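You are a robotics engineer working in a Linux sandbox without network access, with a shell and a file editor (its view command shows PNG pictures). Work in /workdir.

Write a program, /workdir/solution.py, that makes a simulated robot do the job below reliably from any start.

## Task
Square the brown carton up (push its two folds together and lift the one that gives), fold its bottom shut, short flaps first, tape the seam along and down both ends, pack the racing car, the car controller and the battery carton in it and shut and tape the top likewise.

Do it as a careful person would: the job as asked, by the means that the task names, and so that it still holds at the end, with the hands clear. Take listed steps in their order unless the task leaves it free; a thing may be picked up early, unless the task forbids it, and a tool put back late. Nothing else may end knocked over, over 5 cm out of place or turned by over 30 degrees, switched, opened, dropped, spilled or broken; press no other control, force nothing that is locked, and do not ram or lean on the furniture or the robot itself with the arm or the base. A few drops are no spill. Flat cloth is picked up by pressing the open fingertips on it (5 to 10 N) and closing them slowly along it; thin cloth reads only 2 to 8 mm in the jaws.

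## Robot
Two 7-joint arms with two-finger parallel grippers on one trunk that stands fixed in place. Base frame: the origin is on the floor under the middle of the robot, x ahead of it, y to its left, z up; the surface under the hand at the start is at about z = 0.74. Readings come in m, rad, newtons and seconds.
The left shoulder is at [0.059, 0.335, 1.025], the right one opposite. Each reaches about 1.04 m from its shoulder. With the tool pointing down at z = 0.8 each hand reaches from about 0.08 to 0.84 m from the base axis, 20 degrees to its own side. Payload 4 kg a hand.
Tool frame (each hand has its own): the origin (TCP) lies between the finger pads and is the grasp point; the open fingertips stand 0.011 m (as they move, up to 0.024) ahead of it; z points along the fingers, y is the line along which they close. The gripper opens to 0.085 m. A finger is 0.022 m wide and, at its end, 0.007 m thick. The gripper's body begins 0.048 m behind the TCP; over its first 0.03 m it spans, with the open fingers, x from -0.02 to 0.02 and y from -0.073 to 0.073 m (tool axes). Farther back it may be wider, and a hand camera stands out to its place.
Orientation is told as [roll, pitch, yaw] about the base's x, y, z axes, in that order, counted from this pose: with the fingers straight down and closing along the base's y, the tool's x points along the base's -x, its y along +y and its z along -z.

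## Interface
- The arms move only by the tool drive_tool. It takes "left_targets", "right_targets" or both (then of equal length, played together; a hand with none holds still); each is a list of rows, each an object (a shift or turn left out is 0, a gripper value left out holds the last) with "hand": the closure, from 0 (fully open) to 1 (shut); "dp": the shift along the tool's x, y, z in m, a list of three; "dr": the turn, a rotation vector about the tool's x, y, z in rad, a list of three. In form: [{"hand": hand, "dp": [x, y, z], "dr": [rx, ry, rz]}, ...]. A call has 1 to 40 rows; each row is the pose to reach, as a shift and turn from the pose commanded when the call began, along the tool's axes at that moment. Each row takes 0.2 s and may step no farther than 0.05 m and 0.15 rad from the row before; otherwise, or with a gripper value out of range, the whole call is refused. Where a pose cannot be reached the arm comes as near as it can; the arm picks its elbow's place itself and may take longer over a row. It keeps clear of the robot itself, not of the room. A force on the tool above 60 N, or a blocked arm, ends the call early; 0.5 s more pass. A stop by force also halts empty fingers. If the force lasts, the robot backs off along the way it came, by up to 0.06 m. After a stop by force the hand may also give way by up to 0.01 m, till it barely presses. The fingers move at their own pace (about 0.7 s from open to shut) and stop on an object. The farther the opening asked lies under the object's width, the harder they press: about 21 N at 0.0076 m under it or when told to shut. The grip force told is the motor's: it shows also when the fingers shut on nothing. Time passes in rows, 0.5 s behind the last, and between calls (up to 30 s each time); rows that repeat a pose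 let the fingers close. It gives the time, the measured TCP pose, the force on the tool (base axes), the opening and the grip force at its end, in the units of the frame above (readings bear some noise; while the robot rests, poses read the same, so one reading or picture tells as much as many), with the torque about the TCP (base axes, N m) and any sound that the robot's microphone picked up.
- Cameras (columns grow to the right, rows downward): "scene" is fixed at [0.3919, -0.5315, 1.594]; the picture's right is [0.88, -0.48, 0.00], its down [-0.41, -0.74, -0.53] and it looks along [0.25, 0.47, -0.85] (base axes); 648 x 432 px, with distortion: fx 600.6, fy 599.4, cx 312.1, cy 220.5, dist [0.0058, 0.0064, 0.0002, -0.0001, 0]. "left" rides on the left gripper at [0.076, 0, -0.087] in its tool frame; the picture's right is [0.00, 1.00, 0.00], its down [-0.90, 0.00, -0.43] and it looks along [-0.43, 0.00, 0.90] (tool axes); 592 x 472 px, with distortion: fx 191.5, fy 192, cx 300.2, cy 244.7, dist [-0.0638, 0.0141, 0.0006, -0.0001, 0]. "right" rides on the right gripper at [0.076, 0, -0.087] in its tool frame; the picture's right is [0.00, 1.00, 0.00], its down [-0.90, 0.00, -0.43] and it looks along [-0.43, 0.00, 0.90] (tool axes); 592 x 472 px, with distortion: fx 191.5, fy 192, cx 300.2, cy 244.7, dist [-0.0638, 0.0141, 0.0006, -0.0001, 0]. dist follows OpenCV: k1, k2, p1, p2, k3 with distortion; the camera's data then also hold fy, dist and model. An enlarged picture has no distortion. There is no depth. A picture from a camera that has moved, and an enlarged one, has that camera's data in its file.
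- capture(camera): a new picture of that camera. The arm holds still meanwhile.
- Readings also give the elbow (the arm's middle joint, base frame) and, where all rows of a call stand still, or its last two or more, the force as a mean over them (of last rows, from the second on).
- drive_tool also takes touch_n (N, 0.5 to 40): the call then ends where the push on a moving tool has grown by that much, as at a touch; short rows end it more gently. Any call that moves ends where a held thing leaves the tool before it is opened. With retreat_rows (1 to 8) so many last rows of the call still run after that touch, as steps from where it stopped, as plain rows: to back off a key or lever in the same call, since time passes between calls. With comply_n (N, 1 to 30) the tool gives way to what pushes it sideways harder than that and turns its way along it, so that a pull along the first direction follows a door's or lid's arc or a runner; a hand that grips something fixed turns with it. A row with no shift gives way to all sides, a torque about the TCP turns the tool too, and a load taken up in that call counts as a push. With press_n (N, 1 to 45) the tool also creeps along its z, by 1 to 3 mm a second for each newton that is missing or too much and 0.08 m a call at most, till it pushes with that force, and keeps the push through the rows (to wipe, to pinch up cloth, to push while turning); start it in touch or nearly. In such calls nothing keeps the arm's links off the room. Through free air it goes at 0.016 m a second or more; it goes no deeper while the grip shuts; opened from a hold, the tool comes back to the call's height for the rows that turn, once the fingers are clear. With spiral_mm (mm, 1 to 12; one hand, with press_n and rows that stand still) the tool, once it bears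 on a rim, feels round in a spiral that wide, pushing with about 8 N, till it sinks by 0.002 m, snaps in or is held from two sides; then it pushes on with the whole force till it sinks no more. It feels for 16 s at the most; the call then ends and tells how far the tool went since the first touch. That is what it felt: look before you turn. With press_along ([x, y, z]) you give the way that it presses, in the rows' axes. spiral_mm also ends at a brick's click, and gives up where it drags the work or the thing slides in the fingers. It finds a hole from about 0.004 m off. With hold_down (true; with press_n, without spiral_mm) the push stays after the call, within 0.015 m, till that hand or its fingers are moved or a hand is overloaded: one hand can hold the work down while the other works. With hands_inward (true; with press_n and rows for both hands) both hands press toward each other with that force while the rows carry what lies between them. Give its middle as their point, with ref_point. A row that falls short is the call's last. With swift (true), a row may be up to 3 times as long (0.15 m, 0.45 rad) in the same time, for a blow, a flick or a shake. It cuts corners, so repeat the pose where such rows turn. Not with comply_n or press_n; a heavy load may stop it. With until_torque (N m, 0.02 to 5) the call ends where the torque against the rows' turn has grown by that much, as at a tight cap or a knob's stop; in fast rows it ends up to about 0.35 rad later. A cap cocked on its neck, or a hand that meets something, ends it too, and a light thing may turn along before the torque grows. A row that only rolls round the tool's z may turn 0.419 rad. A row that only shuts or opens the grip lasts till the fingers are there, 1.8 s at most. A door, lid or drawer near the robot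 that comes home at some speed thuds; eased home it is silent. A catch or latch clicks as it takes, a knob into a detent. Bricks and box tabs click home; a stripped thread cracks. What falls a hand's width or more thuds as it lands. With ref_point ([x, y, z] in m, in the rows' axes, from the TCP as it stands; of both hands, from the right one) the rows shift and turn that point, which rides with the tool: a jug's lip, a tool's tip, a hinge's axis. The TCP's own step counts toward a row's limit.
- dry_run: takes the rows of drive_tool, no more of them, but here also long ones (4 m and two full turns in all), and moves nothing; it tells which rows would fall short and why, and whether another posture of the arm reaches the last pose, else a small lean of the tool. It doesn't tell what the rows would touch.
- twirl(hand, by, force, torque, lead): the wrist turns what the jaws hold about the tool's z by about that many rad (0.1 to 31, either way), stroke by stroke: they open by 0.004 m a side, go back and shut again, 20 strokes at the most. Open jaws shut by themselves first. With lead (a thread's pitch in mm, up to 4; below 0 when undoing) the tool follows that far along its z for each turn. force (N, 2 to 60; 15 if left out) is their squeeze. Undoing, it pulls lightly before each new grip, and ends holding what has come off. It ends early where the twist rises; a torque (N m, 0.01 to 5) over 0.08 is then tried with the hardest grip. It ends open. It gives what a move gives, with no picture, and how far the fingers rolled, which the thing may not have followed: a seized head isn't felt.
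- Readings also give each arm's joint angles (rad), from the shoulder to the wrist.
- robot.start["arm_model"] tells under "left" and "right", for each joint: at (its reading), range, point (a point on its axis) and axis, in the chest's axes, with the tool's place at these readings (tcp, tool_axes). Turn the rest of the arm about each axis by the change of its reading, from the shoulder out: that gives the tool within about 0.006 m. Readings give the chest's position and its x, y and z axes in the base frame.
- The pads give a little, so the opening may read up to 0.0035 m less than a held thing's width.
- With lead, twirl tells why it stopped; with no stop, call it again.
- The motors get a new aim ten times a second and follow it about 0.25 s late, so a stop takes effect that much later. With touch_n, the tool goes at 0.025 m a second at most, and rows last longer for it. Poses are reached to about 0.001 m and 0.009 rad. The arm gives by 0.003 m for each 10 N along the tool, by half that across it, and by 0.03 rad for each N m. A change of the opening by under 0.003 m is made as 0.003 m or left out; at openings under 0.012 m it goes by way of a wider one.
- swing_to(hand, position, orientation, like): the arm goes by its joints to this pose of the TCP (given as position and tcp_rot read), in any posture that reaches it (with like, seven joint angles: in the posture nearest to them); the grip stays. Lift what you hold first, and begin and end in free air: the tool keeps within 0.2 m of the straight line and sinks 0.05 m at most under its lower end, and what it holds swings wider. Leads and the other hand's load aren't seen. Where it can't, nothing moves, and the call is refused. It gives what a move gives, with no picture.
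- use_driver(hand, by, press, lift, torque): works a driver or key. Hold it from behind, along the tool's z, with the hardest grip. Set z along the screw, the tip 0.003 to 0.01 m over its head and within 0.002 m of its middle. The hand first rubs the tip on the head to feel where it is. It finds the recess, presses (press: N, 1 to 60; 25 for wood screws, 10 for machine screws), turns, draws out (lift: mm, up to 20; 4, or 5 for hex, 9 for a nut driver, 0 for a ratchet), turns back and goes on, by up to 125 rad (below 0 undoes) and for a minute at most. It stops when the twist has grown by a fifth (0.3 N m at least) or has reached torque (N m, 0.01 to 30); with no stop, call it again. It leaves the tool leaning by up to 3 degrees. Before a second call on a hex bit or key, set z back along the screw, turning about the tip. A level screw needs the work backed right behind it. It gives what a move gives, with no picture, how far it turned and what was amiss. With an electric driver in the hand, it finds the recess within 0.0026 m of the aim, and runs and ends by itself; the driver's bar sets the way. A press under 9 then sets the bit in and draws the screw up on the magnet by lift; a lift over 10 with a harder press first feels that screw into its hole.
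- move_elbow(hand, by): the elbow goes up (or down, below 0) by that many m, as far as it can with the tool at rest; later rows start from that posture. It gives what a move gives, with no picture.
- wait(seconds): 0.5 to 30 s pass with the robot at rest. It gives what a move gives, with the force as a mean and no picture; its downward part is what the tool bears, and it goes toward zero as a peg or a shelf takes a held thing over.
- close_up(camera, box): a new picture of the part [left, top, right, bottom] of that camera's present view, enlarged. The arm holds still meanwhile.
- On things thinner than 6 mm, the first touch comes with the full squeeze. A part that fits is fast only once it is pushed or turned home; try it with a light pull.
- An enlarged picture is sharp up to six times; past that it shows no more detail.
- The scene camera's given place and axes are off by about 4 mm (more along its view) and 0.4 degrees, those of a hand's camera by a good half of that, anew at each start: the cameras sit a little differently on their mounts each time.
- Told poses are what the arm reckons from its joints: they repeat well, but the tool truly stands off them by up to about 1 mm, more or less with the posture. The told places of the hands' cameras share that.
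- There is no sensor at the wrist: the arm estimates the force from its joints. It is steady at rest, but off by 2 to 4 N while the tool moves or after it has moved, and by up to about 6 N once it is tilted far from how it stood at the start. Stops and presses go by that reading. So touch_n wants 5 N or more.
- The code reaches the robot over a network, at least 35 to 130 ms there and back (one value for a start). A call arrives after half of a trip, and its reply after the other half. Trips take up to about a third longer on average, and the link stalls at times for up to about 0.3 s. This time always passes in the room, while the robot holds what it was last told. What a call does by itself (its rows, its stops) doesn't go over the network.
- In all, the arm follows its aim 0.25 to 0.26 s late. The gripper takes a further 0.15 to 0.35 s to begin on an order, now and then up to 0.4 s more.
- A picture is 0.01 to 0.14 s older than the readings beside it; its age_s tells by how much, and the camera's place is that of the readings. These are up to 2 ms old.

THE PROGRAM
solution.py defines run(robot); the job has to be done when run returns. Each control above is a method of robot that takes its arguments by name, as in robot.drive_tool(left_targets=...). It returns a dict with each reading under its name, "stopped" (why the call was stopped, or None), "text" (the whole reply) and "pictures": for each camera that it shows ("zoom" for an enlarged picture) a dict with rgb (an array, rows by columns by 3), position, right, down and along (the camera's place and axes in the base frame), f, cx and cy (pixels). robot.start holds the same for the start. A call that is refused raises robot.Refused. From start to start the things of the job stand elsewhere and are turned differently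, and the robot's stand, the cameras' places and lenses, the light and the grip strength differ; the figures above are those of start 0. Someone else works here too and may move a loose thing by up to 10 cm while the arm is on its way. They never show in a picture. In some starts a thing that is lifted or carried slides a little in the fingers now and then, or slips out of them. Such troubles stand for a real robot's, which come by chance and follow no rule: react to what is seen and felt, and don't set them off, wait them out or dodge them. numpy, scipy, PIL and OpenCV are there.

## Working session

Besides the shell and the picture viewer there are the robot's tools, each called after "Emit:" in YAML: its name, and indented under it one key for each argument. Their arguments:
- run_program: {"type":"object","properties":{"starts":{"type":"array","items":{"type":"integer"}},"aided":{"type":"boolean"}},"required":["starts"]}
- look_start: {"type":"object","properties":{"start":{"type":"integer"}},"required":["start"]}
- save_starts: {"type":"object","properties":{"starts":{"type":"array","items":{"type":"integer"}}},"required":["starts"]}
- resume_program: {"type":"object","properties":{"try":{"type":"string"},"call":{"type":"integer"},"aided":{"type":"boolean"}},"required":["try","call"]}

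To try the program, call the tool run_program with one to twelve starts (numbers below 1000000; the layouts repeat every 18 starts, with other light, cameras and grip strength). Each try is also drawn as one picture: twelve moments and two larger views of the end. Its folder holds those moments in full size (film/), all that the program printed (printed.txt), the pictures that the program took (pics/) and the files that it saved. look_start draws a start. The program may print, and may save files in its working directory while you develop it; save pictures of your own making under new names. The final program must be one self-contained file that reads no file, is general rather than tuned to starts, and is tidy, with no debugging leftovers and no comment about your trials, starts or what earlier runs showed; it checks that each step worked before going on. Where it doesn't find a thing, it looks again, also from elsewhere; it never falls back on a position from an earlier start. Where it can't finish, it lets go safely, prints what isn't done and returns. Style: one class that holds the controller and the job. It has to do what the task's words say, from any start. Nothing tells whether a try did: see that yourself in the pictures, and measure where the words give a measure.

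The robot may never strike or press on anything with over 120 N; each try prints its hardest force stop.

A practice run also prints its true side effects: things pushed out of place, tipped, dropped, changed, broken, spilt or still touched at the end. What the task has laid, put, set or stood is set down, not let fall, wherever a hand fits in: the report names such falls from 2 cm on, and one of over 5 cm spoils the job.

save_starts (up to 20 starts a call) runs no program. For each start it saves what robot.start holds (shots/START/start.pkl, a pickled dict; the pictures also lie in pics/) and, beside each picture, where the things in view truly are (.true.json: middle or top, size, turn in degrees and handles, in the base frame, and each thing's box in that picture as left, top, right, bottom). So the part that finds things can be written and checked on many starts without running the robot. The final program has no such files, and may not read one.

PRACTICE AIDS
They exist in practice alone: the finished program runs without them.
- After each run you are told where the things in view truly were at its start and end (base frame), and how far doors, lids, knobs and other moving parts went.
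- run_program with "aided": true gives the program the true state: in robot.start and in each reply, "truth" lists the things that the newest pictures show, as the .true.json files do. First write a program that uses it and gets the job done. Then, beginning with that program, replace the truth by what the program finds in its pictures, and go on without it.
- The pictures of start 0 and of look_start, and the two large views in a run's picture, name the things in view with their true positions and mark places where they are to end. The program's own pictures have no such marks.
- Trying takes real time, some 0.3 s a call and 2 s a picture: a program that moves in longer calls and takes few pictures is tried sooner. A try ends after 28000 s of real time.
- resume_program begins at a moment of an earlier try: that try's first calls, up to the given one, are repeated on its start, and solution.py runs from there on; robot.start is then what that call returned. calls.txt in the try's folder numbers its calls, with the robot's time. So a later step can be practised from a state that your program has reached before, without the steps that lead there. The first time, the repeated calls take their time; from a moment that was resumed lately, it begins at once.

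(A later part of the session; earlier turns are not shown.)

Emit:
run_program:
  starts: [44,48,49,50,51,52,53,54,55,56,57,58]
  aided: true

```text
start 44: the program ran to its end; ended at 705 s after 343 calls; force stops 0; side effects: none; picture: runs/081_start44/film.png
truly, at the start (base frame, m): racing car middle [0.407, 0.065, 0.758], turned 96.0 degrees; brown carton inside top [0.599, -0.01, 0.828], turned -119.0 degrees; car controller middle [0.515, 0.179, 0.756], turned -117.0 degrees; battery carton middle [0.787, 0.203, 0.766], turned -27.0 degrees; brown carton back bottom flap middle [0.474, -0.135, 0.752], turned to 0.0 degrees (shut 90.0, open 0.0); brown carton right bottom flap middle [0.461, -0.168, 0.745], turned to -0.0 degrees (shut 90.0, open 0.0); brown carton back wall middle [0.557, -0.18, 0.752], turned to 178.0 degrees (shut 90.0, open 0.0); brown carton right wall middle [0.54, -0.211, 0.745], turned to 2.0 degrees (shut 90.0, open 0.0); spoiler middle [0.615, 0.355, 0.771], turned -90.0 degrees; lamp bar middle [0.57, 0.428, 0.76], turned -90.0 degrees; brown carton back top flap middle [0.639, -0.225, 0.752], turned to 0.0 degrees (shut 90.0, open 0.0); brown carton right top flap middle [0.619, -0.254, 0.745], turned to -0.0 degrees (shut 90.0, open 0.0); brown carton front bottom flap middle [0.556, 0.014, 0.742], turned to 0.0 degrees (shut 90.0, open 0.0); aerial tube middle [0.65, 0.485, 0.818], turned -90.0 degrees; bumper middle [0.57, 0.492, 0.762], turned -90.0 degrees; brown carton left bottom flap middle [0.576, 0.043, 0.749], turned to 0.0 degrees (shut 90.0, open 0.0)
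truly, at the end (base frame, m): brown carton middle [0.474, -0.062, 0.792], turned 20.0 degrees; red tape gun middle [0.538, -0.477, 0.769], turned -13.0 degrees; spoiler middle [0.615, 0.355, 0.771], turned -90.0 degrees; brown carton back top flap middle [0.515, -0.186, 0.843], turned to 90.3 degrees (shut 90.0, open 0.0); brown carton back wall middle [0.53, -0.226, 0.792], turned to 88.6 degrees (shut 90.0, open 0.0); brown carton left top flap middle [0.428, -0.172, 0.839], turned to 90.0 degrees (shut 90.0, open 0.0); aerial tube middle [0.65, 0.485, 0.818], turned -90.0 degrees; brown carton front top flap middle [0.489, -0.102, 0.843], turned to 90.3 degrees (shut 90.0, open 0.0); brown carton left wall middle [0.388, -0.186, 0.792], turned to 91.4 degrees (shut 90.0, open 0.0); brown carton right top flap middle [0.576, -0.116, 0.839], turned to 90.0 degrees (shut 90.0, open 0.0); truck body middle [0.743, 0.435, 0.784], turned -90.0 degrees
truly, parts that move: brown carton back bottom flap turns from 90 (shut) to 0 (open) degrees: 0 at the start, -1.5 to 90.3 on the way, 90 at the end; brown carton right bottom flap turns from 90 (shut) to 0 (open) degrees: -0 at the start, -0 to 91.4 on the way, 89.7 at the end; brown carton back wall turns from 90 (shut) to 0 (open) degrees: 178 at the start, 45.9 to 178 on the way, 88.6 at the end; brown carton right wall turns from 90 (shut) to 0 (open) degrees: 2 at the start, 2 to 134.1 on the way, 91.4 at the end; brown carton back top flap turns from 90 (shut) to 0 (open) degrees: 0 at the start, -1 to 90.3 on the way, 90.3 at the end; brown carton right top flap turns from 90 (shut) to 0 (open) degrees: -0 at the start, -0 to 90.6 on the way, 90 at the end; brown carton front bottom flap turns from 90 (shut) to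 0 (open) degrees: 0 at the start, -1.5 to 90.3 on the way, 90 at the end; brown carton left bottom flap turns from 90 (shut) to 0 (open) degrees: 0 at the start, 0 to 91.4 on the way, 89.7 at the end
t62 Trouble: a move ended early: the car controller slipped out of the fingers
The carton is packed and taped.
t705

start 48: the program ran to its end; ended at 682 s after 325 calls; force stops 0; side effects: none; picture: runs/081_start48/film.png
truly, at the start (base frame, m): racing car middle [0.404, 0.167, 0.758], turned -7.0 degrees; brown carton inside top [0.485, -0.025, 0.828], turned -149.0 degrees; car controller middle [0.655, 0.143, 0.756], turned 49.0 degrees; battery carton middle [0.773, 0.119, 0.766], turned 118.0 degrees; brown carton front top flap middle [0.556, -0.143, 0.742], turned to 0.0 degrees (shut 90.0, open 0.0); brown carton left top flap middle [0.584, -0.121, 0.749], turned to 0.0 degrees (shut 90.0, open 0.0); brown carton back top flap middle [0.411, -0.231, 0.752], turned to 0.0 degrees (shut 90.0, open 0.0); brown carton left wall middle [0.538, -0.044, 0.749], turned to 2.0 degrees (shut 90.0, open 0.0); spoiler middle [0.565, 0.305, 0.771], turned -90.0 degrees; brown carton back wall middle [0.363, -0.151, 0.752], turned to 178.0 degrees (shut 90.0, open 0.0); brown carton right top flap middle [0.379, -0.246, 0.745], turned to -0.0 degrees (shut 90.0, open 0.0); brown carton right wall middle [0.332, -0.169, 0.745], turned to 2.0 degrees (shut 90.0, open 0.0); brown carton left bottom flap middle [0.491, 0.032, 0.749], turned to 0.0 degrees (shut 90.0, open 0.0); brown carton front bottom flap middle [0.459, 0.017, 0.742], turned to 0.0 degrees (shut 90.0, open 0.0); lamp bar middle [0.52, 0.378, 0.76], turned -90.0 degrees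; brown carton back bottom flap middle [0.314, -0.071, 0.752], turned to 0.0 degrees (shut 90.0, open 0.0)
truly, at the end (base frame, m): brown carton middle [0.479, -0.06, 0.792], turned 18.0 degrees; spoiler middle [0.565, 0.305, 0.771], turned -90.0 degrees; red tape gun middle [0.578, -0.505, 0.769], turned -11.0 degrees; aerial tube middle [0.6, 0.435, 0.818], turned -90.0 degrees; brown carton back top flap middle [0.519, -0.184, 0.843], turned to 90.2 degrees (shut 90.0, open 0.0); truck body middle [0.693, 0.385, 0.784], turned -90.0 degrees; brown carton back wall middle [0.533, -0.225, 0.792], turned to 89.8 degrees (shut 90.0, open 0.0); brown carton left top flap middle [0.431, -0.168, 0.839], turned to 90.0 degrees (shut 90.0, open 0.0); brown carton front top flap middle [0.492, -0.101, 0.843], turned to 90.3 degrees (shut 90.0, open 0.0); brown carton left wall middle [0.39, -0.181, 0.792], turned to 90.2 degrees (shut 90.0, open 0.0); brown carton right top flap middle [0.58, -0.117, 0.839], turned to 90.0 degrees (shut 90.0, open 0.0)
truly, parts that move: brown carton front top flap turns from 90 (shut) to 0 (open) degrees: 0 at the start, -1.1 to 90.3 on the way, 90.3 at the end; brown carton left top flap turns from 90 (shut) to 0 (open) degrees: 0 at the start, 0 to 90.8 on the way, 90 at the end; brown carton back top flap turns from 90 (shut) to 0 (open) degrees: 0 at the start, -1.2 to 90.3 on the way, 90.2 at the end; brown carton left wall turns from 90 (shut) to 0 (open) degrees: 2 at the start, 2 to 133.8 on the way, 90.2 at the end; brown carton back wall turns from 90 (shut) to 0 (open) degrees: 178 at the start, 46.2 to 178 on the way, 89.8 at the end; brown carton right top flap turns from 90 (shut) to 0 (open) degrees: -0 at the start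, -0.1 to 91.1 on the way, 90 at the end; brown carton right wall turns from 90 (shut) to 0 (open) degrees: 2 at the start, 2 to 133.8 on the way, 90.2 at the end; brown carton left bottom flap turns from 90 (shut) to 0 (open) degrees: 0 at the start, 0 to 91.3 on the way, 89.7 at the end
The carton is packed and taped.
t682

start 49: the program ran to its end; ended at 725 s after 332 calls; force stops 0; side effects: none; picture: runs/081_start49/film.png
truly, at the start (base frame, m): brown carton middle [0.652, -0.14, 0.742], turned -82.0 degrees; racing car middle [0.596, 0.073, 0.758], turned 126.0 degrees; brown carton inside top [0.608, -0.146, 0.828], turned -82.0 degrees; car controller middle [0.718, 0.102, 0.756], turned 115.0 degrees; battery carton middle [0.861, 0.111, 0.766], turned 143.0 degrees; brown carton front bottom flap middle [0.559, -0.153, 0.742], turned to 0.0 degrees (shut 90.0, open 0.0); brown carton left bottom flap middle [0.558, -0.118, 0.749], turned to 0.0 degrees (shut 90.0, open 0.0); brown carton back bottom flap middle [0.584, -0.321, 0.752], turned to 0.0 degrees (shut 90.0, open 0.0); spoiler middle [0.665, 0.255, 0.771], turned -90.0 degrees; brown carton right bottom flap middle [0.593, -0.356, 0.745], turned to -0.0 degrees (shut 90.0, open 0.0); brown carton left wall middle [0.647, -0.105, 0.749], turned to 2.0 degrees (shut 90.0, open 0.0); brown carton back wall middle [0.677, -0.308, 0.752], turned to 178.0 degrees (shut 90.0, open 0.0); lamp bar middle [0.62, 0.328, 0.76], turned -90.0 degrees; bumper middle [0.62, 0.392, 0.762], turned -90.0 degrees; aerial tube middle [0.7, 0.385, 0.818], turned -90.0 degrees; brown carton left top flap middle [0.736, -0.092, 0.749], turned to 0.0 degrees (shut 90.0, open 0.0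)
truly, at the end (base frame, m): brown carton middle [0.475, -0.062, 0.792], turned 18.0 degrees; spoiler middle [0.665, 0.255, 0.771], turned -90.0 degrees; lamp bar middle [0.62, 0.328, 0.76], turned -90.0 degrees; red tape gun middle [0.591, -0.564, 0.769], turned 28.0 degrees; bumper middle [0.62, 0.392, 0.762], turned -90.0 degrees; aerial tube middle [0.7, 0.385, 0.818], turned -90.0 degrees; brown carton back top flap middle [0.512, -0.187, 0.843], turned to 90.3 degrees (shut 90.0, open 0.0); brown carton back wall middle [0.525, -0.228, 0.792], turned to 88.9 degrees (shut 90.0, open 0.0); bumper middle [0.62, 0.442, 0.762], turned -90.0 degrees; brown carton left top flap middle [0.426, -0.17, 0.839], turned to 90.0 degrees (shut 90.0, open 0.0); brown carton front top flap middle [0.488, -0.103, 0.843], turned to 90.3 degrees (shut 90.0, open 0.0); brown carton left wall middle [0.384, -0.183, 0.792], turned to 91.1 degrees (shut 90.0, open 0.0); brown carton right top flap middle [0.575, -0.12, 0.839], turned to 90.0 degrees (shut 90.0, open 0.0); truck body middle [0.793, 0.335, 0.784], turned -90.0 degrees
truly, parts that move: brown carton front bottom flap turns from 90 (shut) to 0 (open) degrees: 0 at the start, -1.4 to 90.3 on the way, 90 at the end; brown carton left bottom flap turns from 90 (shut) to 0 (open) degrees: 0 at the start, 0 to 90.7 on the way, 89.7 at the end; brown carton back bottom flap turns from 90 (shut) to 0 (open) degrees: 0 at the start, -1.4 to 90.3 on the way, 90 at the end; brown carton right bottom flap turns from 90 (shut) to 0 (open) degrees: -0 at the start, -0 to 90.8 on the way, 89.7 at the end; brown carton left wall turns from 90 (shut) to 0 (open) degrees: 2 at the start, 2 to 133.9 on the way, 91.1 at the end;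 brown carton back wall turns from 90 (shut) to 0 (open) degrees: 178 at the start, 46.1 to 178 on the way, 88.9 at the end; brown carton left top flap turns from 90 (shut) to 0 (open) degrees: 0 at the start, 0 to 90.2 on the way, 90 at the end; brown carton back top flap turns from 90 (shut) to 0 (open) degrees: 0 at the start, -0.4 to 90.3 on the way, 90.3 at the end
The carton is packed and taped.
t725

start 50: the program ran to its end; ended at 920 s after 463 calls; force stops 1, the hardest at 60 N; side effects: none; picture: runs/081_start50/film.png
truly, at the start (base frame, m): brown carton middle [0.515, -0.331, 0.742], turned -137.0 degrees; racing car middle [0.476, -0.004, 0.758], turned 29.0 degrees; brown carton inside top [0.485, -0.299, 0.828], turned -137.0 degrees; car controller middle [0.72, 0.024, 0.756], turned -158.0 degrees; battery carton middle [0.691, -0.064, 0.766], turned 147.0 degrees; red tape gun middle [0.571, -0.628, 0.769], turned 25.0 degrees; brown carton back top flap middle [0.457, -0.516, 0.752], turned to 0.0 degrees (shut 90.0, open 0.0); brown carton front top flap middle [0.58, -0.4, 0.742], turned to 0.0 degrees (shut 90.0, open 0.0); brown carton back wall middle [0.392, -0.448, 0.752], turned to 178.0 degrees (shut 90.0, open 0.0); brown carton left top flap middle [0.603, -0.373, 0.749], turned to 0.0 degrees (shut 90.0, open 0.0); brown carton left wall middle [0.541, -0.307, 0.749], turned to 2.0 degrees (shut 90.0, open 0.0); spoiler middle [0.565, 0.155, 0.771], turned -90.0 degrees; brown carton back bottom flap middle [0.328, -0.38, 0.752], turned to 0.0 degrees (shut 90.0, open 0.0); brown carton right bottom flap middle [0.305, -0.407, 0.745], turned to -0.0 degrees (shut 90.0, open 0.0); brown carton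 front bottom flap middle [0.451, -0.263, 0.742], turned to 0.0 degrees (shut 90.0, open 0.0); lamp bar middle [0.52, 0.228, 0.76], turned -90.0 degrees
truly, at the end (base frame, m): brown carton middle [0.477, -0.059, 0.792], turned 19.0 degrees; aerial tube middle [0.6, 0.285, 0.818], turned -90.0 degrees; lamp bar middle [0.52, 0.228, 0.76], turned -90.0 degrees; bumper middle [0.52, 0.292, 0.762], turned -90.0 degrees; spoiler middle [0.565, 0.155, 0.771], turned -90.0 degrees; bumper middle [0.52, 0.342, 0.762], turned -90.0 degrees; truck body middle [0.693, 0.235, 0.784], turned -90.0 degrees; red tape gun middle [0.572, -0.627, 0.769], turned 25.0 degrees; brown carton back top flap middle [0.516, -0.184, 0.843], turned to 90.3 degrees (shut 90.0, open 0.0); brown carton back wall middle [0.53, -0.225, 0.792], turned to 89.1 degrees (shut 90.0, open 0.0); brown carton left top flap middle [0.429, -0.168, 0.839], turned to 90.0 degrees (shut 90.0, open 0.0); brown carton front top flap middle [0.491, -0.1, 0.843], turned to 90.3 degrees (shut 90.0, open 0.0); post stopper middle [0.71, 0.397, 0.761], turned -90.0 degrees; brown carton left wall middle [0.388, -0.181, 0.792], turned to 90.9 degrees (shut 90.0, open 0.0); truck chassis middle [0.583, 0.54, 0.806], turned -90.0 degrees; brown carton right top flap middle [0.578, -0.116, 0.839], turned to 90.0 degrees (shut 90.0, open 0.0)
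truly, parts that move: brown carton back top flap turns from 90 (shut) to 0 (open) degrees: 0 at the start, -0.7 to 90.3 on the way, 90.3 at the end; brown carton front top flap turns from 90 (shut) to 0 (open) degrees: 0 at the start, -2.4 to 90.3 on the way, 90.3 at the end; brown carton back wall turns from 90 (shut) to 0 (open) degrees: 178 at the start, 45.7 to 178 on the way, 89.1 at the end; brown carton left top flap turns from 90 (shut) to 0 (open) degrees: 0 at the start, 0 to 90.9 on the way, 90 at the end; brown carton left wall turns from 90 (shut) to 0 (open) degrees: 2 at the start, 2 to 134.3 on the way, 90.9 at the end; brown carton back bottom flap turns from 90 (shut) to 0 (open) degrees: 0 at the start, -1.4 to 90.3 on the way, 90 at the end; brown carton right bottom flap turns from 90 (shut) to 0 (open) degrees: -0 at the start, -0 to 91.7 on the way, 89.7 at the end; brown carton front bottom flap turns from 90 (shut) to 0 (open) degrees: 0 at the start, -1.5 to 90.3 on the way, 90 at the end
t604 Trouble: a move ended early: the tape gun slipped out of the fingers
t723 Trouble: a move ended early: the tape gun slipped out of the fingers
t760 Trouble: a move ended early: the tape gun slipped out of the fingers
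t788 Trouble: a move ended early: the tape gun slipped out of the fingers
The carton is packed and taped.
t920

start 51: the program ran to its end; ended at 685 s after 325 calls; force stops 0; side effects: none; picture: runs/081_start51/film.png
truly, at the start (base frame, m): racing car middle [0.47, 0.202, 0.758], turned -168.0 degrees; brown carton inside top [0.556, -0.111, 0.828], turned 172.0 degrees; car controller middle [0.624, 0.055, 0.756], turned 161.0 degrees; battery carton middle [0.689, 0.177, 0.766], turned -81.0 degrees; brown carton back wall middle [0.382, -0.13, 0.752], turned to 178.0 degrees (shut 90.0, open 0.0); brown carton back top flap middle [0.368, -0.223, 0.752], turned to 0.0 degrees (shut 90.0, open 0.0); brown carton right top flap middle [0.334, -0.214, 0.745], turned to -0.0 degrees (shut 90.0, open 0.0); brown carton back bottom flap middle [0.395, -0.037, 0.752], turned to 0.0 degrees (shut 90.0, open 0.0); brown carton front top flap middle [0.536, -0.247, 0.742], turned to 0.0 degrees (shut 90.0, open 0.0); brown carton left wall middle [0.584, -0.16, 0.749], turned to 2.0 degrees (shut 90.0, open 0.0); brown carton left top flap middle [0.571, -0.249, 0.749], turned to 0.0 degrees (shut 90.0, open 0.0); brown carton front bottom flap middle [0.563, -0.062, 0.742], turned to 0.0 degrees (shut 90.0, open 0.0); brown carton left bottom flap middle [0.597, -0.071, 0.749], turned to 0.0 degrees (shut 90.0, open 0.0); spoiler middle [0.665, 0.305, 0.771], turned -90.0 degrees; lamp bar middle [0.62, 0.378, 0.76], turned -90.0 degrees
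truly, at the end (base frame, m): brown carton middle [0.476, -0.06, 0.792], turned 18.0 degrees; spoiler middle [0.665, 0.305, 0.771], turned -90.0 degrees; lamp bar middle [0.62, 0.378, 0.76], turned -90.0 degrees; brown carton back top flap middle [0.514, -0.185, 0.843], turned to 90.3 degrees (shut 90.0, open 0.0); brown carton back wall middle [0.528, -0.226, 0.792], turned to 89.0 degrees (shut 90.0, open 0.0); bumper middle [0.62, 0.442, 0.762], turned -90.0 degrees; brown carton left top flap middle [0.427, -0.169, 0.839], turned to 90.0 degrees (shut 90.0, open 0.0); aerial tube middle [0.7, 0.435, 0.818], turned -90.0 degrees; brown carton front top flap middle [0.49, -0.101, 0.843], turned to 90.3 degrees (shut 90.0, open 0.0); brown carton left wall middle [0.386, -0.181, 0.792], turned to 91.0 degrees (shut 90.0, open 0.0); brown carton right top flap middle [0.577, -0.118, 0.839], turned to 90.0 degrees (shut 90.0, open 0.0)
truly, parts that move: brown carton back wall turns from 90 (shut) to 0 (open) degrees: 178 at the start, 46.4 to 178 on the way, 89 at the end; brown carton back top flap turns from 90 (shut) to 0 (open) degrees: 0 at the start, -0.8 to 90.3 on the way, 90.3 at the end; brown carton right top flap turns from 90 (shut) to 0 (open) degrees: -0 at the start, -0.1 to 91.6 on the way, 90 at the end; brown carton back bottom flap turns from 90 (shut) to 0 (open) degrees: 0 at the start, -1.4 to 90.3 on the way, 90 at the end; brown carton front top flap turns from 90 (shut) to 0 (open) degrees: 0 at the start, -2.1 to 90.3 on the way, 90.3 at the end; brown carton left wall turns from 90 (shut) to 0 (open) degrees: 2 at the start, 2 to 133.6 on the way, 91 at the end; brown carton left top flap turns from 90 (shut) to 0 (open) degrees: 0 at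 the start, 0 to 91.5 on the way, 90 at the end; brown carton front bottom flap turns from 90 (shut) to 0 (open) degrees: 0 at the start, -1.5 to 90.3 on the way, 90 at the end
The carton is packed and taped.
t685

start 52: the program ran to its end; ended at 672 s after 324 calls; force stops 0; side effects: none; picture: runs/081_start52/film.png
truly, at the start (base frame, m): brown carton middle [0.643, -0.046, 0.742], turned -105.0 degrees; racing car middle [0.571, 0.197, 0.758], turned -90.0 degrees; brown carton inside top [0.6, -0.035, 0.828], turned -105.0 degrees; car controller middle [0.494, 0.22, 0.756], turned 88.0 degrees; battery carton middle [0.748, 0.185, 0.766], turned -16.0 degrees; brown carton back bottom flap middle [0.509, -0.186, 0.752], turned to 0.0 degrees (shut 90.0, open 0.0); brown carton back wall middle [0.6, -0.21, 0.752], turned to 178.0 degrees (shut 90.0, open 0.0); brown carton front bottom flap middle [0.553, -0.022, 0.742], turned to 0.0 degrees (shut 90.0, open 0.0); brown carton left bottom flap middle [0.565, 0.011, 0.749], turned to 0.0 degrees (shut 90.0, open 0.0); brown carton left wall middle [0.652, -0.012, 0.749], turned to 2.0 degrees (shut 90.0, open 0.0); brown carton back top flap middle [0.691, -0.234, 0.752], turned to 0.0 degrees (shut 90.0, open 0.0); brown carton front top flap middle [0.734, -0.07, 0.742], turned to 0.0 degrees (shut 90.0, open 0.0); brown carton left top flap middle [0.739, -0.035, 0.749], turned to 0.0 degrees (shut 90.0, open 0.0); spoiler middle [0.615, 0.355, 0.771], turned -90.0 degrees; lamp bar middle [0.57, 0.428, 0.76], turned -90.0 degrees; aerial tube middle [0.65, 0.485, 0.818], turned -90.0 degrees
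truly, at the end (base frame, m): brown carton middle [0.474, -0.06, 0.792], turned 19.0 degrees; spoiler middle [0.615, 0.355, 0.771], turned -90.0 degrees; lamp bar middle [0.57, 0.428, 0.76], turned -90.0 degrees; brown carton back top flap middle [0.513, -0.184, 0.843], turned to 90.3 degrees (shut 90.0, open 0.0); brown carton back wall middle [0.528, -0.225, 0.792], turned to 88.7 degrees (shut 90.0, open 0.0); brown carton left top flap middle [0.427, -0.169, 0.839], turned to 90.0 degrees (shut 90.0, open 0.0); aerial tube middle [0.65, 0.485, 0.818], turned -90.0 degrees; brown carton front top flap middle [0.488, -0.1, 0.843], turned to 90.3 degrees (shut 90.0, open 0.0); red tape gun middle [0.707, -0.469, 0.769], turned 22.0 degrees; brown carton left wall middle [0.386, -0.183, 0.792], turned to 91.3 degrees (shut 90.0, open 0.0); brown carton right top flap middle [0.575, -0.115, 0.839], turned to 90.0 degrees (shut 90.0, open 0.0); truck body middle [0.743, 0.435, 0.784], turned -90.0 degrees
truly, parts that move: brown carton back bottom flap turns from 90 (shut) to 0 (open) degrees: 0 at the start, -1.5 to 90.3 on the way, 90 at the end; brown carton back wall turns from 90 (shut) to 0 (open) degrees: 178 at the start, 46.5 to 178 on the way, 88.7 at the end; brown carton front bottom flap turns from 90 (shut) to 0 (open) degrees: 0 at the start, -1.4 to 90.3 on the way, 90 at the end; brown carton left bottom flap turns from 90 (shut) to 0 (open) degrees: 0 at the start, 0 to 91.4 on the way, 89.7 at the end; brown carton left wall turns from 90 (shut) to 0 (open) degrees: 2 at the start, 2 to 133.5 on the way, 91.3 at the end; brown carton back top flap turns from 90 (shut) to 0 (open) degrees: 0 at the start, -1.1 to 90.3 on the way, 90.3 at the end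; brown carton front top flap turns from 90 (shut) to 0 (open) degrees: 0 at the start, -1.3 to 90.3 on the way, 90.3 at the end; brown carton left top flap turns from 90 (shut) to 0 (open) degrees: 0 at the start, 0 to 90.7 on the way, 90 at the end
The carton is packed and taped.
t672

start 53: the program ran to its end; ended at 692 s after 327 calls; force stops 0; side effects: none; picture: runs/081_start53/film.png
truly, at the start (base frame, m): racing car middle [0.527, 0.147, 0.758], turned -47.0 degrees; brown carton inside top [0.649, -0.083, 0.828], turned -155.0 degrees; car controller middle [0.701, 0.164, 0.756], turned -97.0 degrees; battery carton middle [0.854, 0.141, 0.766], turned 129.0 degrees; brown carton back bottom flap middle [0.474, -0.11, 0.752], turned to 0.0 degrees (shut 90.0, open 0.0); brown carton right bottom flap middle [0.444, -0.128, 0.745], turned to -0.0 degrees (shut 90.0, open 0.0); brown carton back wall middle [0.514, -0.195, 0.752], turned to 178.0 degrees (shut 90.0, open 0.0); brown carton right wall middle [0.482, -0.21, 0.745], turned to 2.0 degrees (shut 90.0, open 0.0); spoiler middle [0.665, 0.305, 0.771], turned -90.0 degrees; lamp bar middle [0.62, 0.378, 0.76], turned -90.0 degrees; brown carton right top flap middle [0.52, -0.291, 0.745], turned to -0.0 degrees (shut 90.0, open 0.0); brown carton back top flap middle [0.554, -0.28, 0.752], turned to 0.0 degrees (shut 90.0, open 0.0); bumper middle [0.62, 0.442, 0.762], turned -90.0 degrees; aerial tube middle [0.7, 0.435, 0.818], turned -90.0 degrees; brown carton front bottom flap middle [0.629, -0.038, 0.742], turned to 0.0 degrees (shut 90.0, open 0.0); bumper middle [0.62, 0.492, 0.762], turned -90.0 degrees
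truly, at the end (base frame, m): brown carton middle [0.474, -0.06, 0.792], turned 19.0 degrees; spoiler middle [0.665, 0.305, 0.771], turned -90.0 degrees; lamp bar middle [0.62, 0.378, 0.76], turned -90.0 degrees; brown carton back top flap middle [0.514, -0.184, 0.843], turned to 90.3 degrees (shut 90.0, open 0.0); brown carton back wall middle [0.528, -0.225, 0.792], turned to 89.5 degrees (shut 90.0, open 0.0); bumper middle [0.62, 0.442, 0.762], turned -90.0 degrees; red tape gun middle [0.678, -0.49, 0.769], turned 10.0 degrees; brown carton left top flap middle [0.427, -0.168, 0.839], turned to 90.0 degrees (shut 90.0, open 0.0); aerial tube middle [0.7, 0.435, 0.818], turned -90.0 degrees; brown carton front top flap middle [0.488, -0.101, 0.843], turned to 90.3 degrees (shut 90.0, open 0.0); brown carton left wall middle [0.386, -0.182, 0.792], turned to 90.5 degrees (shut 90.0, open 0.0); bumper middle [0.62, 0.492, 0.762], turned -90.0 degrees; brown carton right top flap middle [0.575, -0.116, 0.839], turned to 90.0 degrees (shut 90.0, open 0.0)
truly, parts that move: brown carton back bottom flap turns from 90 (shut) to 0 (open) degrees: 0 at the start, -1.2 to 90.3 on the way, 90 at the end; brown carton right bottom flap turns from 90 (shut) to 0 (open) degrees: -0 at the start, -0 to 91.2 on the way, 89.7 at the end; brown carton back wall turns from 90 (shut) to 0 (open) degrees: 178 at the start, 46 to 178 on the way, 89.5 at the end; brown carton right wall turns from 90 (shut) to 0 (open) degrees: 2 at the start, 2 to 134 on the way, 90.5 at the end; brown carton right top flap turns from 90 (shut) to 0 (open) degrees: -0 at the start, -0 to 91.1 on the way, 90 at the end; brown carton back top flap turns from 90 (shut) to 0 (open) degrees: 0 at the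 start, -1.2 to 90.3 on the way, 90.3 at the end; brown carton front bottom flap turns from 90 (shut) to 0 (open) degrees: 0 at the start, -1.5 to 90.3 on the way, 90 at the end; brown carton left bottom flap turns from 90 (shut) to 0 (open) degrees: 0 at the start, 0 to 91 on the way, 89.7 at the end
The carton is packed and taped.
t692

start 54: the program ran to its end; ended at 712 s after 326 calls; force stops 0; side effects: none; picture: runs/081_start54/film.png
truly, at the start (base frame, m): racing car middle [0.758, 0.018, 0.758], turned 94.0 degrees; brown carton inside top [0.597, -0.062, 0.828], turned -178.0 degrees; car controller middle [0.68, 0.145, 0.756], turned -96.0 degrees; battery carton middle [0.83, 0.157, 0.766], turned -42.0 degrees; brown carton back top flap middle [0.431, -0.205, 0.752], turned to 0.0 degrees (shut 90.0, open 0.0); brown carton back wall middle [0.428, -0.111, 0.752], turned to 178.0 degrees (shut 90.0, open 0.0); brown carton right top flap middle [0.396, -0.202, 0.745], turned to -0.0 degrees (shut 90.0, open 0.0); brown carton back bottom flap middle [0.426, -0.018, 0.752], turned to 0.0 degrees (shut 90.0, open 0.0); brown carton front top flap middle [0.601, -0.201, 0.742], turned to 0.0 degrees (shut 90.0, open 0.0); brown carton left top flap middle [0.636, -0.196, 0.749], turned to 0.0 degrees (shut 90.0, open 0.0); brown carton left wall middle [0.633, -0.106, 0.749], turned to 2.0 degrees (shut 90.0, open 0.0); spoiler middle [0.665, 0.305, 0.771], turned -90.0 degrees; brown carton front bottom flap middle [0.596, -0.013, 0.742], turned to 0.0 degrees (shut 90.0, open 0.0); lamp bar middle [0.62, 0.378, 0.76], turned -90.0 degrees; brown carton left bottom flap middle [0.631, -0.016, 0.749], turned to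 0.0 degrees (shut 90.0, open 0.0); bumper middle [0.62, 0.442, 0.762], turned -90.0 degrees
truly, at the end (base frame, m): brown carton middle [0.474, -0.061, 0.792], turned 17.0 degrees; spoiler middle [0.665, 0.305, 0.771], turned -90.0 degrees; lamp bar middle [0.62, 0.378, 0.76], turned -90.0 degrees; brown carton back top flap middle [0.511, -0.186, 0.843], turned to 90.3 degrees (shut 90.0, open 0.0); brown carton back wall middle [0.524, -0.227, 0.792], turned to 89.3 degrees (shut 90.0, open 0.0); bumper middle [0.62, 0.442, 0.762], turned -90.0 degrees; brown carton left top flap middle [0.424, -0.168, 0.839], turned to 90.0 degrees (shut 90.0, open 0.0); red tape gun middle [0.681, -0.49, 0.769], turned 10.0 degrees; aerial tube middle [0.7, 0.435, 0.818], turned -90.0 degrees; brown carton front top flap middle [0.487, -0.102, 0.843], turned to 90.3 degrees (shut 90.0, open 0.0); bumper middle [0.62, 0.492, 0.762], turned -90.0 degrees; brown carton left wall middle [0.383, -0.181, 0.792], turned to 90.7 degrees (shut 90.0, open 0.0); brown carton right top flap middle [0.574, -0.12, 0.839], turned to 90.0 degrees (shut 90.0, open 0.0)
truly, parts that move: brown carton back top flap turns from 90 (shut) to 0 (open) degrees: 0 at the start, -1 to 90.3 on the way, 90.3 at the end; brown carton back wall turns from 90 (shut) to 0 (open) degrees: 178 at the start, 46.3 to 178 on the way, 89.3 at the end; brown carton right top flap turns from 90 (shut) to 0 (open) degrees: -0 at the start, -0.1 to 90.6 on the way, 90 at the end; brown carton back bottom flap turns from 90 (shut) to 0 (open) degrees: 0 at the start, -1.4 to 90.3 on the way, 90 at the end; brown carton front top flap turns from 90 (shut) to 0 (open) degrees: 0 at the start, -0.7 to 90.3 on the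 way, 90.3 at the end; brown carton left top flap turns from 90 (shut) to 0 (open) degrees: 0 at the start, 0 to 90.5 on the way, 90 at the end; brown carton left wall turns from 90 (shut) to 0 (open) degrees: 2 at the start, 2 to 133.7 on the way, 90.7 at the end; brown carton front bottom flap turns from 90 (shut) to 0 (open) degrees: 0 at the start, -1.5 to 90.3 on the way, 90 at the end
The carton is packed and taped.
t712

start 55: the program ran to its end; ended at 705 s after 344 calls; force stops 0; side effects: none; picture: runs/081_start55/film.png
truly, at the start (base frame, m): brown carton middle [0.553, -0.21, 0.742], turned -81.0 degrees; racing car middle [0.396, 0.012, 0.758], turned 32.0 degrees; brown carton inside top [0.508, -0.217, 0.828], turned -81.0 degrees; car controller middle [0.534, 0.037, 0.756], turned -92.0 degrees; battery carton middle [0.606, 0.02, 0.766], turned 26.0 degrees; brown carton back wall middle [0.578, -0.378, 0.752], turned to 178.0 degrees (shut 90.0, open 0.0); brown carton back bottom flap middle [0.485, -0.392, 0.752], turned to 0.0 degrees (shut 90.0, open 0.0); brown carton back top flap middle [0.671, -0.364, 0.752], turned to 0.0 degrees (shut 90.0, open 0.0); red tape gun middle [0.594, -0.586, 0.769], turned 5.0 degrees; brown carton front bottom flap middle [0.46, -0.224, 0.742], turned to 0.0 degrees (shut 90.0, open 0.0); spoiler middle [0.565, 0.205, 0.771], turned -90.0 degrees; brown carton left wall middle [0.547, -0.175, 0.749], turned to 2.0 degrees (shut 90.0, open 0.0); brown carton front top flap middle [0.645, -0.196, 0.742], turned to 0.0 degrees (shut 90.0, open 0.0); brown carton left bottom flap middle [0.458, -0.189, 0.749], turned to 0.0 degrees (shut 90.0, open 0.0); brown carton left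 top flap middle [0.636, -0.162, 0.749], turned to 0.0 degrees (shut 90.0, open 0.0); lamp bar middle [0.52, 0.278, 0.76], turned -90.0 degrees
truly, at the end (base frame, m): brown carton middle [0.475, -0.06, 0.792], turned 19.0 degrees; spoiler middle [0.565, 0.205, 0.771], turned -90.0 degrees; aerial tube middle [0.6, 0.335, 0.818], turned -90.0 degrees; lamp bar middle [0.52, 0.278, 0.76], turned -90.0 degrees; bumper middle [0.52, 0.342, 0.762], turned -90.0 degrees; bumper middle [0.52, 0.392, 0.762], turned -90.0 degrees; truck body middle [0.693, 0.285, 0.784], turned -90.0 degrees; red tape gun middle [0.595, -0.586, 0.769], turned 5.0 degrees; brown carton back top flap middle [0.513, -0.185, 0.843], turned to 90.2 degrees (shut 90.0, open 0.0); brown carton back wall middle [0.527, -0.226, 0.792], turned to 88.9 degrees (shut 90.0, open 0.0); brown carton left top flap middle [0.427, -0.169, 0.839], turned to 90.0 degrees (shut 90.0, open 0.0); brown carton front top flap middle [0.489, -0.101, 0.843], turned to 90.3 degrees (shut 90.0, open 0.0); brown carton left wall middle [0.386, -0.182, 0.792], turned to 91.1 degrees (shut 90.0, open 0.0); brown carton right top flap middle [0.575, -0.117, 0.839], turned to 90.0 degrees (shut 90.0, open 0.0); post stopper middle [0.71, 0.447, 0.761], turned -90.0 degrees
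truly, parts that move: brown carton back wall turns from 90 (shut) to 0 (open) degrees: 178 at the start, 45.8 to 178 on the way, 88.9 at the end; brown carton back bottom flap turns from 90 (shut) to 0 (open) degrees: 0 at the start, -1.3 to 90.3 on the way, 90 at the end; brown carton back top flap turns from 90 (shut) to 0 (open) degrees: 0 at the start, -1.2 to 90.3 on the way, 90.2 at the end; brown carton front bottom flap turns from 90 (shut) to 0 (open) degrees: 0 at the start, -1.5 to 90.3 on the way, 90 at the end; brown carton left wall turns from 90 (shut) to 0 (open) degrees: 2 at the start, 2 to 134.2 on the way, 91.1 at the end; brown carton front top flap turns from 90 (shut) to 0 (open) degrees: 0 at the start, -0.9 to 90.3 on the way, 90.3 at the end; brown carton left bottom flap turns from 90 (shut) to 0 (open) degrees: 0 at the start, 0 to 91 on the way, 89.7 at the end; brown carton left top flap turns from 90 (shut) to 0 (open) degrees: 0 at the start, 0 to 90.6 on the way, 90 at the end
t48 Trouble: a move ended early: stopped in row 3 (left hand): the force on the tool changed by as much as was asked; the commanded pose now lies on the row's line, as far along as the tool got
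t66 Trouble: a move ended early: stopped in row 3 (left hand): the force on the tool changed by as much as was asked; the commanded pose now lies on the row's line, as far along as the tool got
The carton is packed and taped.
t705

start 56: the program ran to its end; ended at 676 s after 329 calls; force stops 0; side effects: none; picture: runs/081_start56/film.png
truly, at the start (base frame, m): racing car middle [0.537, 0.05, 0.758], turned -73.0 degrees; brown carton inside top [0.585, -0.181, 0.828], turned -99.0 degrees; car controller middle [0.688, 0.058, 0.756], turned -138.0 degrees; battery carton middle [0.421, -0.045, 0.766], turned -109.0 degrees; brown carton back bottom flap middle [0.511, -0.341, 0.752], turned to 0.0 degrees (shut 90.0, open 0.0); brown carton right bottom flap middle [0.509, -0.377, 0.745], turned to -0.0 degrees (shut 90.0, open 0.0); brown carton back wall middle [0.604, -0.355, 0.752], turned to 178.0 degrees (shut 90.0, open 0.0); brown carton right wall middle [0.598, -0.39, 0.745], turned to 2.0 degrees (shut 90.0, open 0.0); spoiler middle [0.615, 0.205, 0.771], turned -90.0 degrees; red tape gun middle [0.577, -0.612, 0.769], turned 36.0 degrees; brown carton back top flap middle [0.696, -0.37, 0.752], turned to 0.0 degrees (shut 90.0, open 0.0); brown carton right top flap middle [0.687, -0.404, 0.745], turned to -0.0 degrees (shut 90.0, open 0.0); lamp bar middle [0.57, 0.278, 0.76], turned -90.0 degrees; brown carton front bottom flap middle [0.537, -0.173, 0.742], turned to 0.0 degrees (shut 90.0, open 0.0); brown carton left bottom flap middle [0.546, -0.139, 0.749], turned to 0.0 degrees (shut 90.0, open 0.0); bumper middle [0.57, 0.342, 0.762], turned -90.0 degrees
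truly, at the end (base frame, m): brown carton middle [0.478, -0.06, 0.792], turned 21.0 degrees; lamp bar middle [0.57, 0.278, 0.76], turned -90.0 degrees; spoiler middle [0.615, 0.205, 0.771], turned -90.0 degrees; bumper middle [0.57, 0.342, 0.762], turned -90.0 degrees; aerial tube middle [0.65, 0.335, 0.818], turned -90.0 degrees; bumper middle [0.57, 0.392, 0.762], turned -90.0 degrees; red tape gun middle [0.579, -0.612, 0.769], turned 36.0 degrees; brown carton back top flap middle [0.523, -0.182, 0.843], turned to 90.3 degrees (shut 90.0, open 0.0); brown carton left top flap middle [0.435, -0.17, 0.839], turned to 90.0 degrees (shut 90.0, open 0.0); brown carton back wall middle [0.539, -0.223, 0.792], turned to 89.6 degrees (shut 90.0, open 0.0); truck body middle [0.743, 0.285, 0.784], turned -90.0 degrees; brown carton front top flap middle [0.494, -0.1, 0.843], turned to 90.3 degrees (shut 90.0, open 0.0); brown carton left wall middle [0.394, -0.185, 0.792], turned to 90.4 degrees (shut 90.0, open 0.0); brown carton right top flap middle [0.582, -0.113, 0.839], turned to 90.0 degrees (shut 90.0, open 0.0)
truly, parts that move: brown carton back bottom flap turns from 90 (shut) to 0 (open) degrees: 0 at the start, -1.4 to 90.3 on the way, 90 at the end; brown carton right bottom flap turns from 90 (shut) to 0 (open) degrees: -0 at the start, -0 to 91.1 on the way, 89.7 at the end; brown carton back wall turns from 90 (shut) to 0 (open) degrees: 178 at the start, 45.7 to 178 on the way, 89.6 at the end; brown carton right wall turns from 90 (shut) to 0 (open) degrees: 2 at the start, 2 to 134.3 on the way, 90.4 at the end; brown carton back top flap turns from 90 (shut) to 0 (open) degrees: 0 at the start, -1.2 to 90.3 on the way, 90.3 at the end; brown carton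 right top flap turns from 90 (shut) to 0 (open) degrees: -0 at the start, -0 to 90.3 on the way, 90 at the end; brown carton front bottom flap turns from 90 (shut) to 0 (open) degrees: 0 at the start, -1.5 to 90.3 on the way, 90 at the end; brown carton left bottom flap turns from 90 (shut) to 0 (open) degrees: 0 at the start, 0 to 91.1 on the way, 89.7 at the end
The carton is packed and taped.
t676

start 57: the program ran to its end; ended at 743 s after 367 calls; force stops 0; side effects: none; picture: runs/081_start57/film.png
truly, at the start (base frame, m): brown carton middle [0.578, -0.166, 0.742], turned -74.0 degrees; racing car middle [0.471, 0.037, 0.758], turned 15.0 degrees; brown carton inside top [0.536, -0.178, 0.828], turned -74.0 degrees; car controller middle [0.657, 0.079, 0.756], turned 9.0 degrees; battery carton middle [0.759, 0.079, 0.766], turned -78.0 degrees; spoiler middle [0.615, 0.205, 0.771], turned -90.0 degrees; lamp bar middle [0.57, 0.278, 0.76], turned -90.0 degrees; aerial tube middle [0.65, 0.335, 0.818], turned -90.0 degrees; bumper middle [0.57, 0.342, 0.762], turned -90.0 degrees; bumper middle [0.57, 0.392, 0.762], turned -90.0 degrees; brown carton front bottom flap middle [0.488, -0.191, 0.742], turned to 0.0 degrees (shut 90.0, open 0.0); brown carton back bottom flap middle [0.535, -0.355, 0.752], turned to 0.0 degrees (shut 90.0, open 0.0); brown carton left bottom flap middle [0.482, -0.156, 0.749], turned to 0.0 degrees (shut 90.0, open 0.0); truck body middle [0.743, 0.285, 0.784], turned -90.0 degrees; brown carton back wall middle [0.625, -0.329, 0.752], turned to 178.0 degrees (shut 90.0, open 0.0); brown carton left wall middle [0.569, -0.132, 0.749], turned to 2.0 degrees (shut 90.0, open 0.0)
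truly, at the end (base frame, m): brown carton middle [0.475, -0.059, 0.792], turned 18.0 degrees; lamp bar middle [0.57, 0.278, 0.76], turned -90.0 degrees; spoiler middle [0.615, 0.205, 0.771], turned -90.0 degrees; bumper middle [0.57, 0.342, 0.762], turned -90.0 degrees; aerial tube middle [0.65, 0.335, 0.818], turned -90.0 degrees; bumper middle [0.57, 0.392, 0.762], turned -90.0 degrees; red tape gun middle [0.544, -0.632, 0.769], turned 23.0 degrees; brown carton back top flap middle [0.515, -0.184, 0.843], turned to 90.2 degrees (shut 90.0, open 0.0); brown carton back wall middle [0.528, -0.225, 0.792], turned to 89.7 degrees (shut 90.0, open 0.0); brown carton left top flap middle [0.427, -0.167, 0.839], turned to 90.0 degrees (shut 90.0, open 0.0); truck body middle [0.743, 0.285, 0.784], turned -90.0 degrees; brown carton front top flap middle [0.489, -0.1, 0.843], turned to 90.3 degrees (shut 90.0, open 0.0); brown carton left wall middle [0.386, -0.18, 0.792], turned to 90.3 degrees (shut 90.0, open 0.0); brown carton right top flap middle [0.576, -0.117, 0.839], turned to 90.0 degrees (shut 90.0, open 0.0)
truly, parts that move: brown carton front bottom flap turns from 90 (shut) to 0 (open) degrees: 0 at the start, -1.5 to 90.3 on the way, 90 at the end; brown carton back bottom flap turns from 90 (shut) to 0 (open) degrees: 0 at the start, -1.5 to 90.3 on the way, 90 at the end; brown carton left bottom flap turns from 90 (shut) to 0 (open) degrees: 0 at the start, 0 to 90.8 on the way, 89.7 at the end; brown carton back wall turns from 90 (shut) to 0 (open) degrees: 178 at the start, 45.8 to 178 on the way, 89.7 at the end; brown carton left wall turns from 90 (shut) to 0 (open) degrees: 2 at the start, 2 to 134.2 on the way, 90.3 at the end; brown carton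 back top flap turns from 90 (shut) to 0 (open) degrees: 0 at the start, -1.1 to 90.3 on the way, 90.2 at the end; brown carton left top flap turns from 90 (shut) to 0 (open) degrees: 0 at the start, 0 to 90.8 on the way, 90 at the end; brown carton front top flap turns from 90 (shut) to 0 (open) degrees: 0 at the start, -1.6 to 90.3 on the way, 90.3 at the end
t471 Trouble: a move ended early: the car controller slipped out of the fingers
t542 Trouble: a move ended early: the battery carton slipped out of the fingers
The carton is packed and taped.
t743

start 58: the program ran to its end; ended at 812 s after 404 calls; force stops 0; side effects: none; picture: runs/081_start58/film.png
truly, at the start (base frame, m): brown carton middle [0.619, -0.157, 0.742], turned -102.0 degrees; racing car middle [0.516, 0.039, 0.758], turned -170.0 degrees; brown carton inside top [0.575, -0.148, 0.828], turned -102.0 degrees; car controller middle [0.652, 0.093, 0.756], turned 15.0 degrees; battery carton middle [0.813, 0.122, 0.766], turned 119.0 degrees; brown carton back bottom flap middle [0.492, -0.304, 0.752], turned to 0.0 degrees (shut 90.0, open 0.0); brown carton back wall middle [0.583, -0.323, 0.752], turned to 178.0 degrees (shut 90.0, open 0.0); brown carton front bottom flap middle [0.527, -0.137, 0.742], turned to 0.0 degrees (shut 90.0, open 0.0); truck chassis middle [0.633, 0.64, 0.806], turned -90.0 degrees; brown carton left bottom flap middle [0.538, -0.104, 0.749], turned to 0.0 degrees (shut 90.0, open 0.0); brown carton left wall middle [0.626, -0.123, 0.749], turned to 2.0 degrees (shut 90.0, open 0.0); brown carton back top flap middle [0.675, -0.343, 0.752], turned to 0.0 degrees (shut 90.0, open 0.0); bumper middle [0.57, 0.442, 0.762], turned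 -90.0 degrees; truck job board middle [0.655, 0.64, 0.763], turned -90.0 degrees; brown carton front top flap middle [0.71, -0.176, 0.742], turned to 0.0 degrees (shut 90.0, open 0.0); red tape gun middle [0.52, -0.525, 0.769], turned -4.0 degrees
truly, at the end (base frame, m): brown carton middle [0.475, -0.059, 0.792], turned 19.0 degrees; spoiler middle [0.615, 0.255, 0.771], turned -90.0 degrees; red tape gun middle [0.522, -0.527, 0.769], turned -3.0 degrees; lamp bar middle [0.57, 0.328, 0.76], turned -90.0 degrees; aerial tube middle [0.65, 0.385, 0.818], turned -90.0 degrees; bumper middle [0.57, 0.392, 0.762], turned -90.0 degrees; brown carton back top flap middle [0.517, -0.183, 0.843], turned to 90.3 degrees (shut 90.0, open 0.0); brown carton back wall middle [0.531, -0.224, 0.792], turned to 90.2 degrees (shut 90.0, open 0.0); brown carton left top flap middle [0.429, -0.167, 0.839], turned to 90.0 degrees (shut 90.0, open 0.0); brown carton front top flap middle [0.489, -0.1, 0.843], turned to 90.3 degrees (shut 90.0, open 0.0); truck body middle [0.743, 0.335, 0.784], turned -90.0 degrees; brown carton left wall middle [0.388, -0.181, 0.792], turned to 89.8 degrees (shut 90.0, open 0.0); brown carton right top flap middle [0.578, -0.117, 0.839], turned to 90.0 degrees (shut 90.0, open 0.0)
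truly, parts that move: brown carton back bottom flap turns from 90 (shut) to 0 (open) degrees: 0 at the start, -1.4 to 90.3 on the way, 90 at the end; brown carton back wall turns from 90 (shut) to 0 (open) degrees: 178 at the start, 46.7 to 178 on the way, 90.2 at the end; brown carton front bottom flap turns from 90 (shut) to 0 (open) degrees: 0 at the start, -1.5 to 90.3 on the way, 90 at the end; brown carton left bottom flap turns from 90 (shut) to 0 (open) degrees: 0 at the start, 0 to 91.1 on the way, 89.7 at the end; brown carton left wall turns from 90 (shut) to 0 (open) degrees: 2 at the start, 2 to 133.3 on the way, 89.8 at the end; brown carton back top flap turns from 90 (shut) to 0 (open) degrees: 0 at the start, -1.1 to 90.3 on the way, 90.3 at the end; brown carton front top flap turns from 90 (shut) to 0 (open) degrees: 0 at the start, -0.9 to 90.3 on the way, 90.3 at the end; brown carton left top flap turns from 90 (shut) to 0 (open) degrees: 0 at the start, 0 to 90.7 on the way, 90 at the end
t56 Trouble: the fingers have not closed on the car controller
t632 Trouble: the tape gun has slid too far in the fingers
t722 Trouble: a move ended early: the tape gun slipped out of the fingers
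The carton is packed and taped.
t812
```

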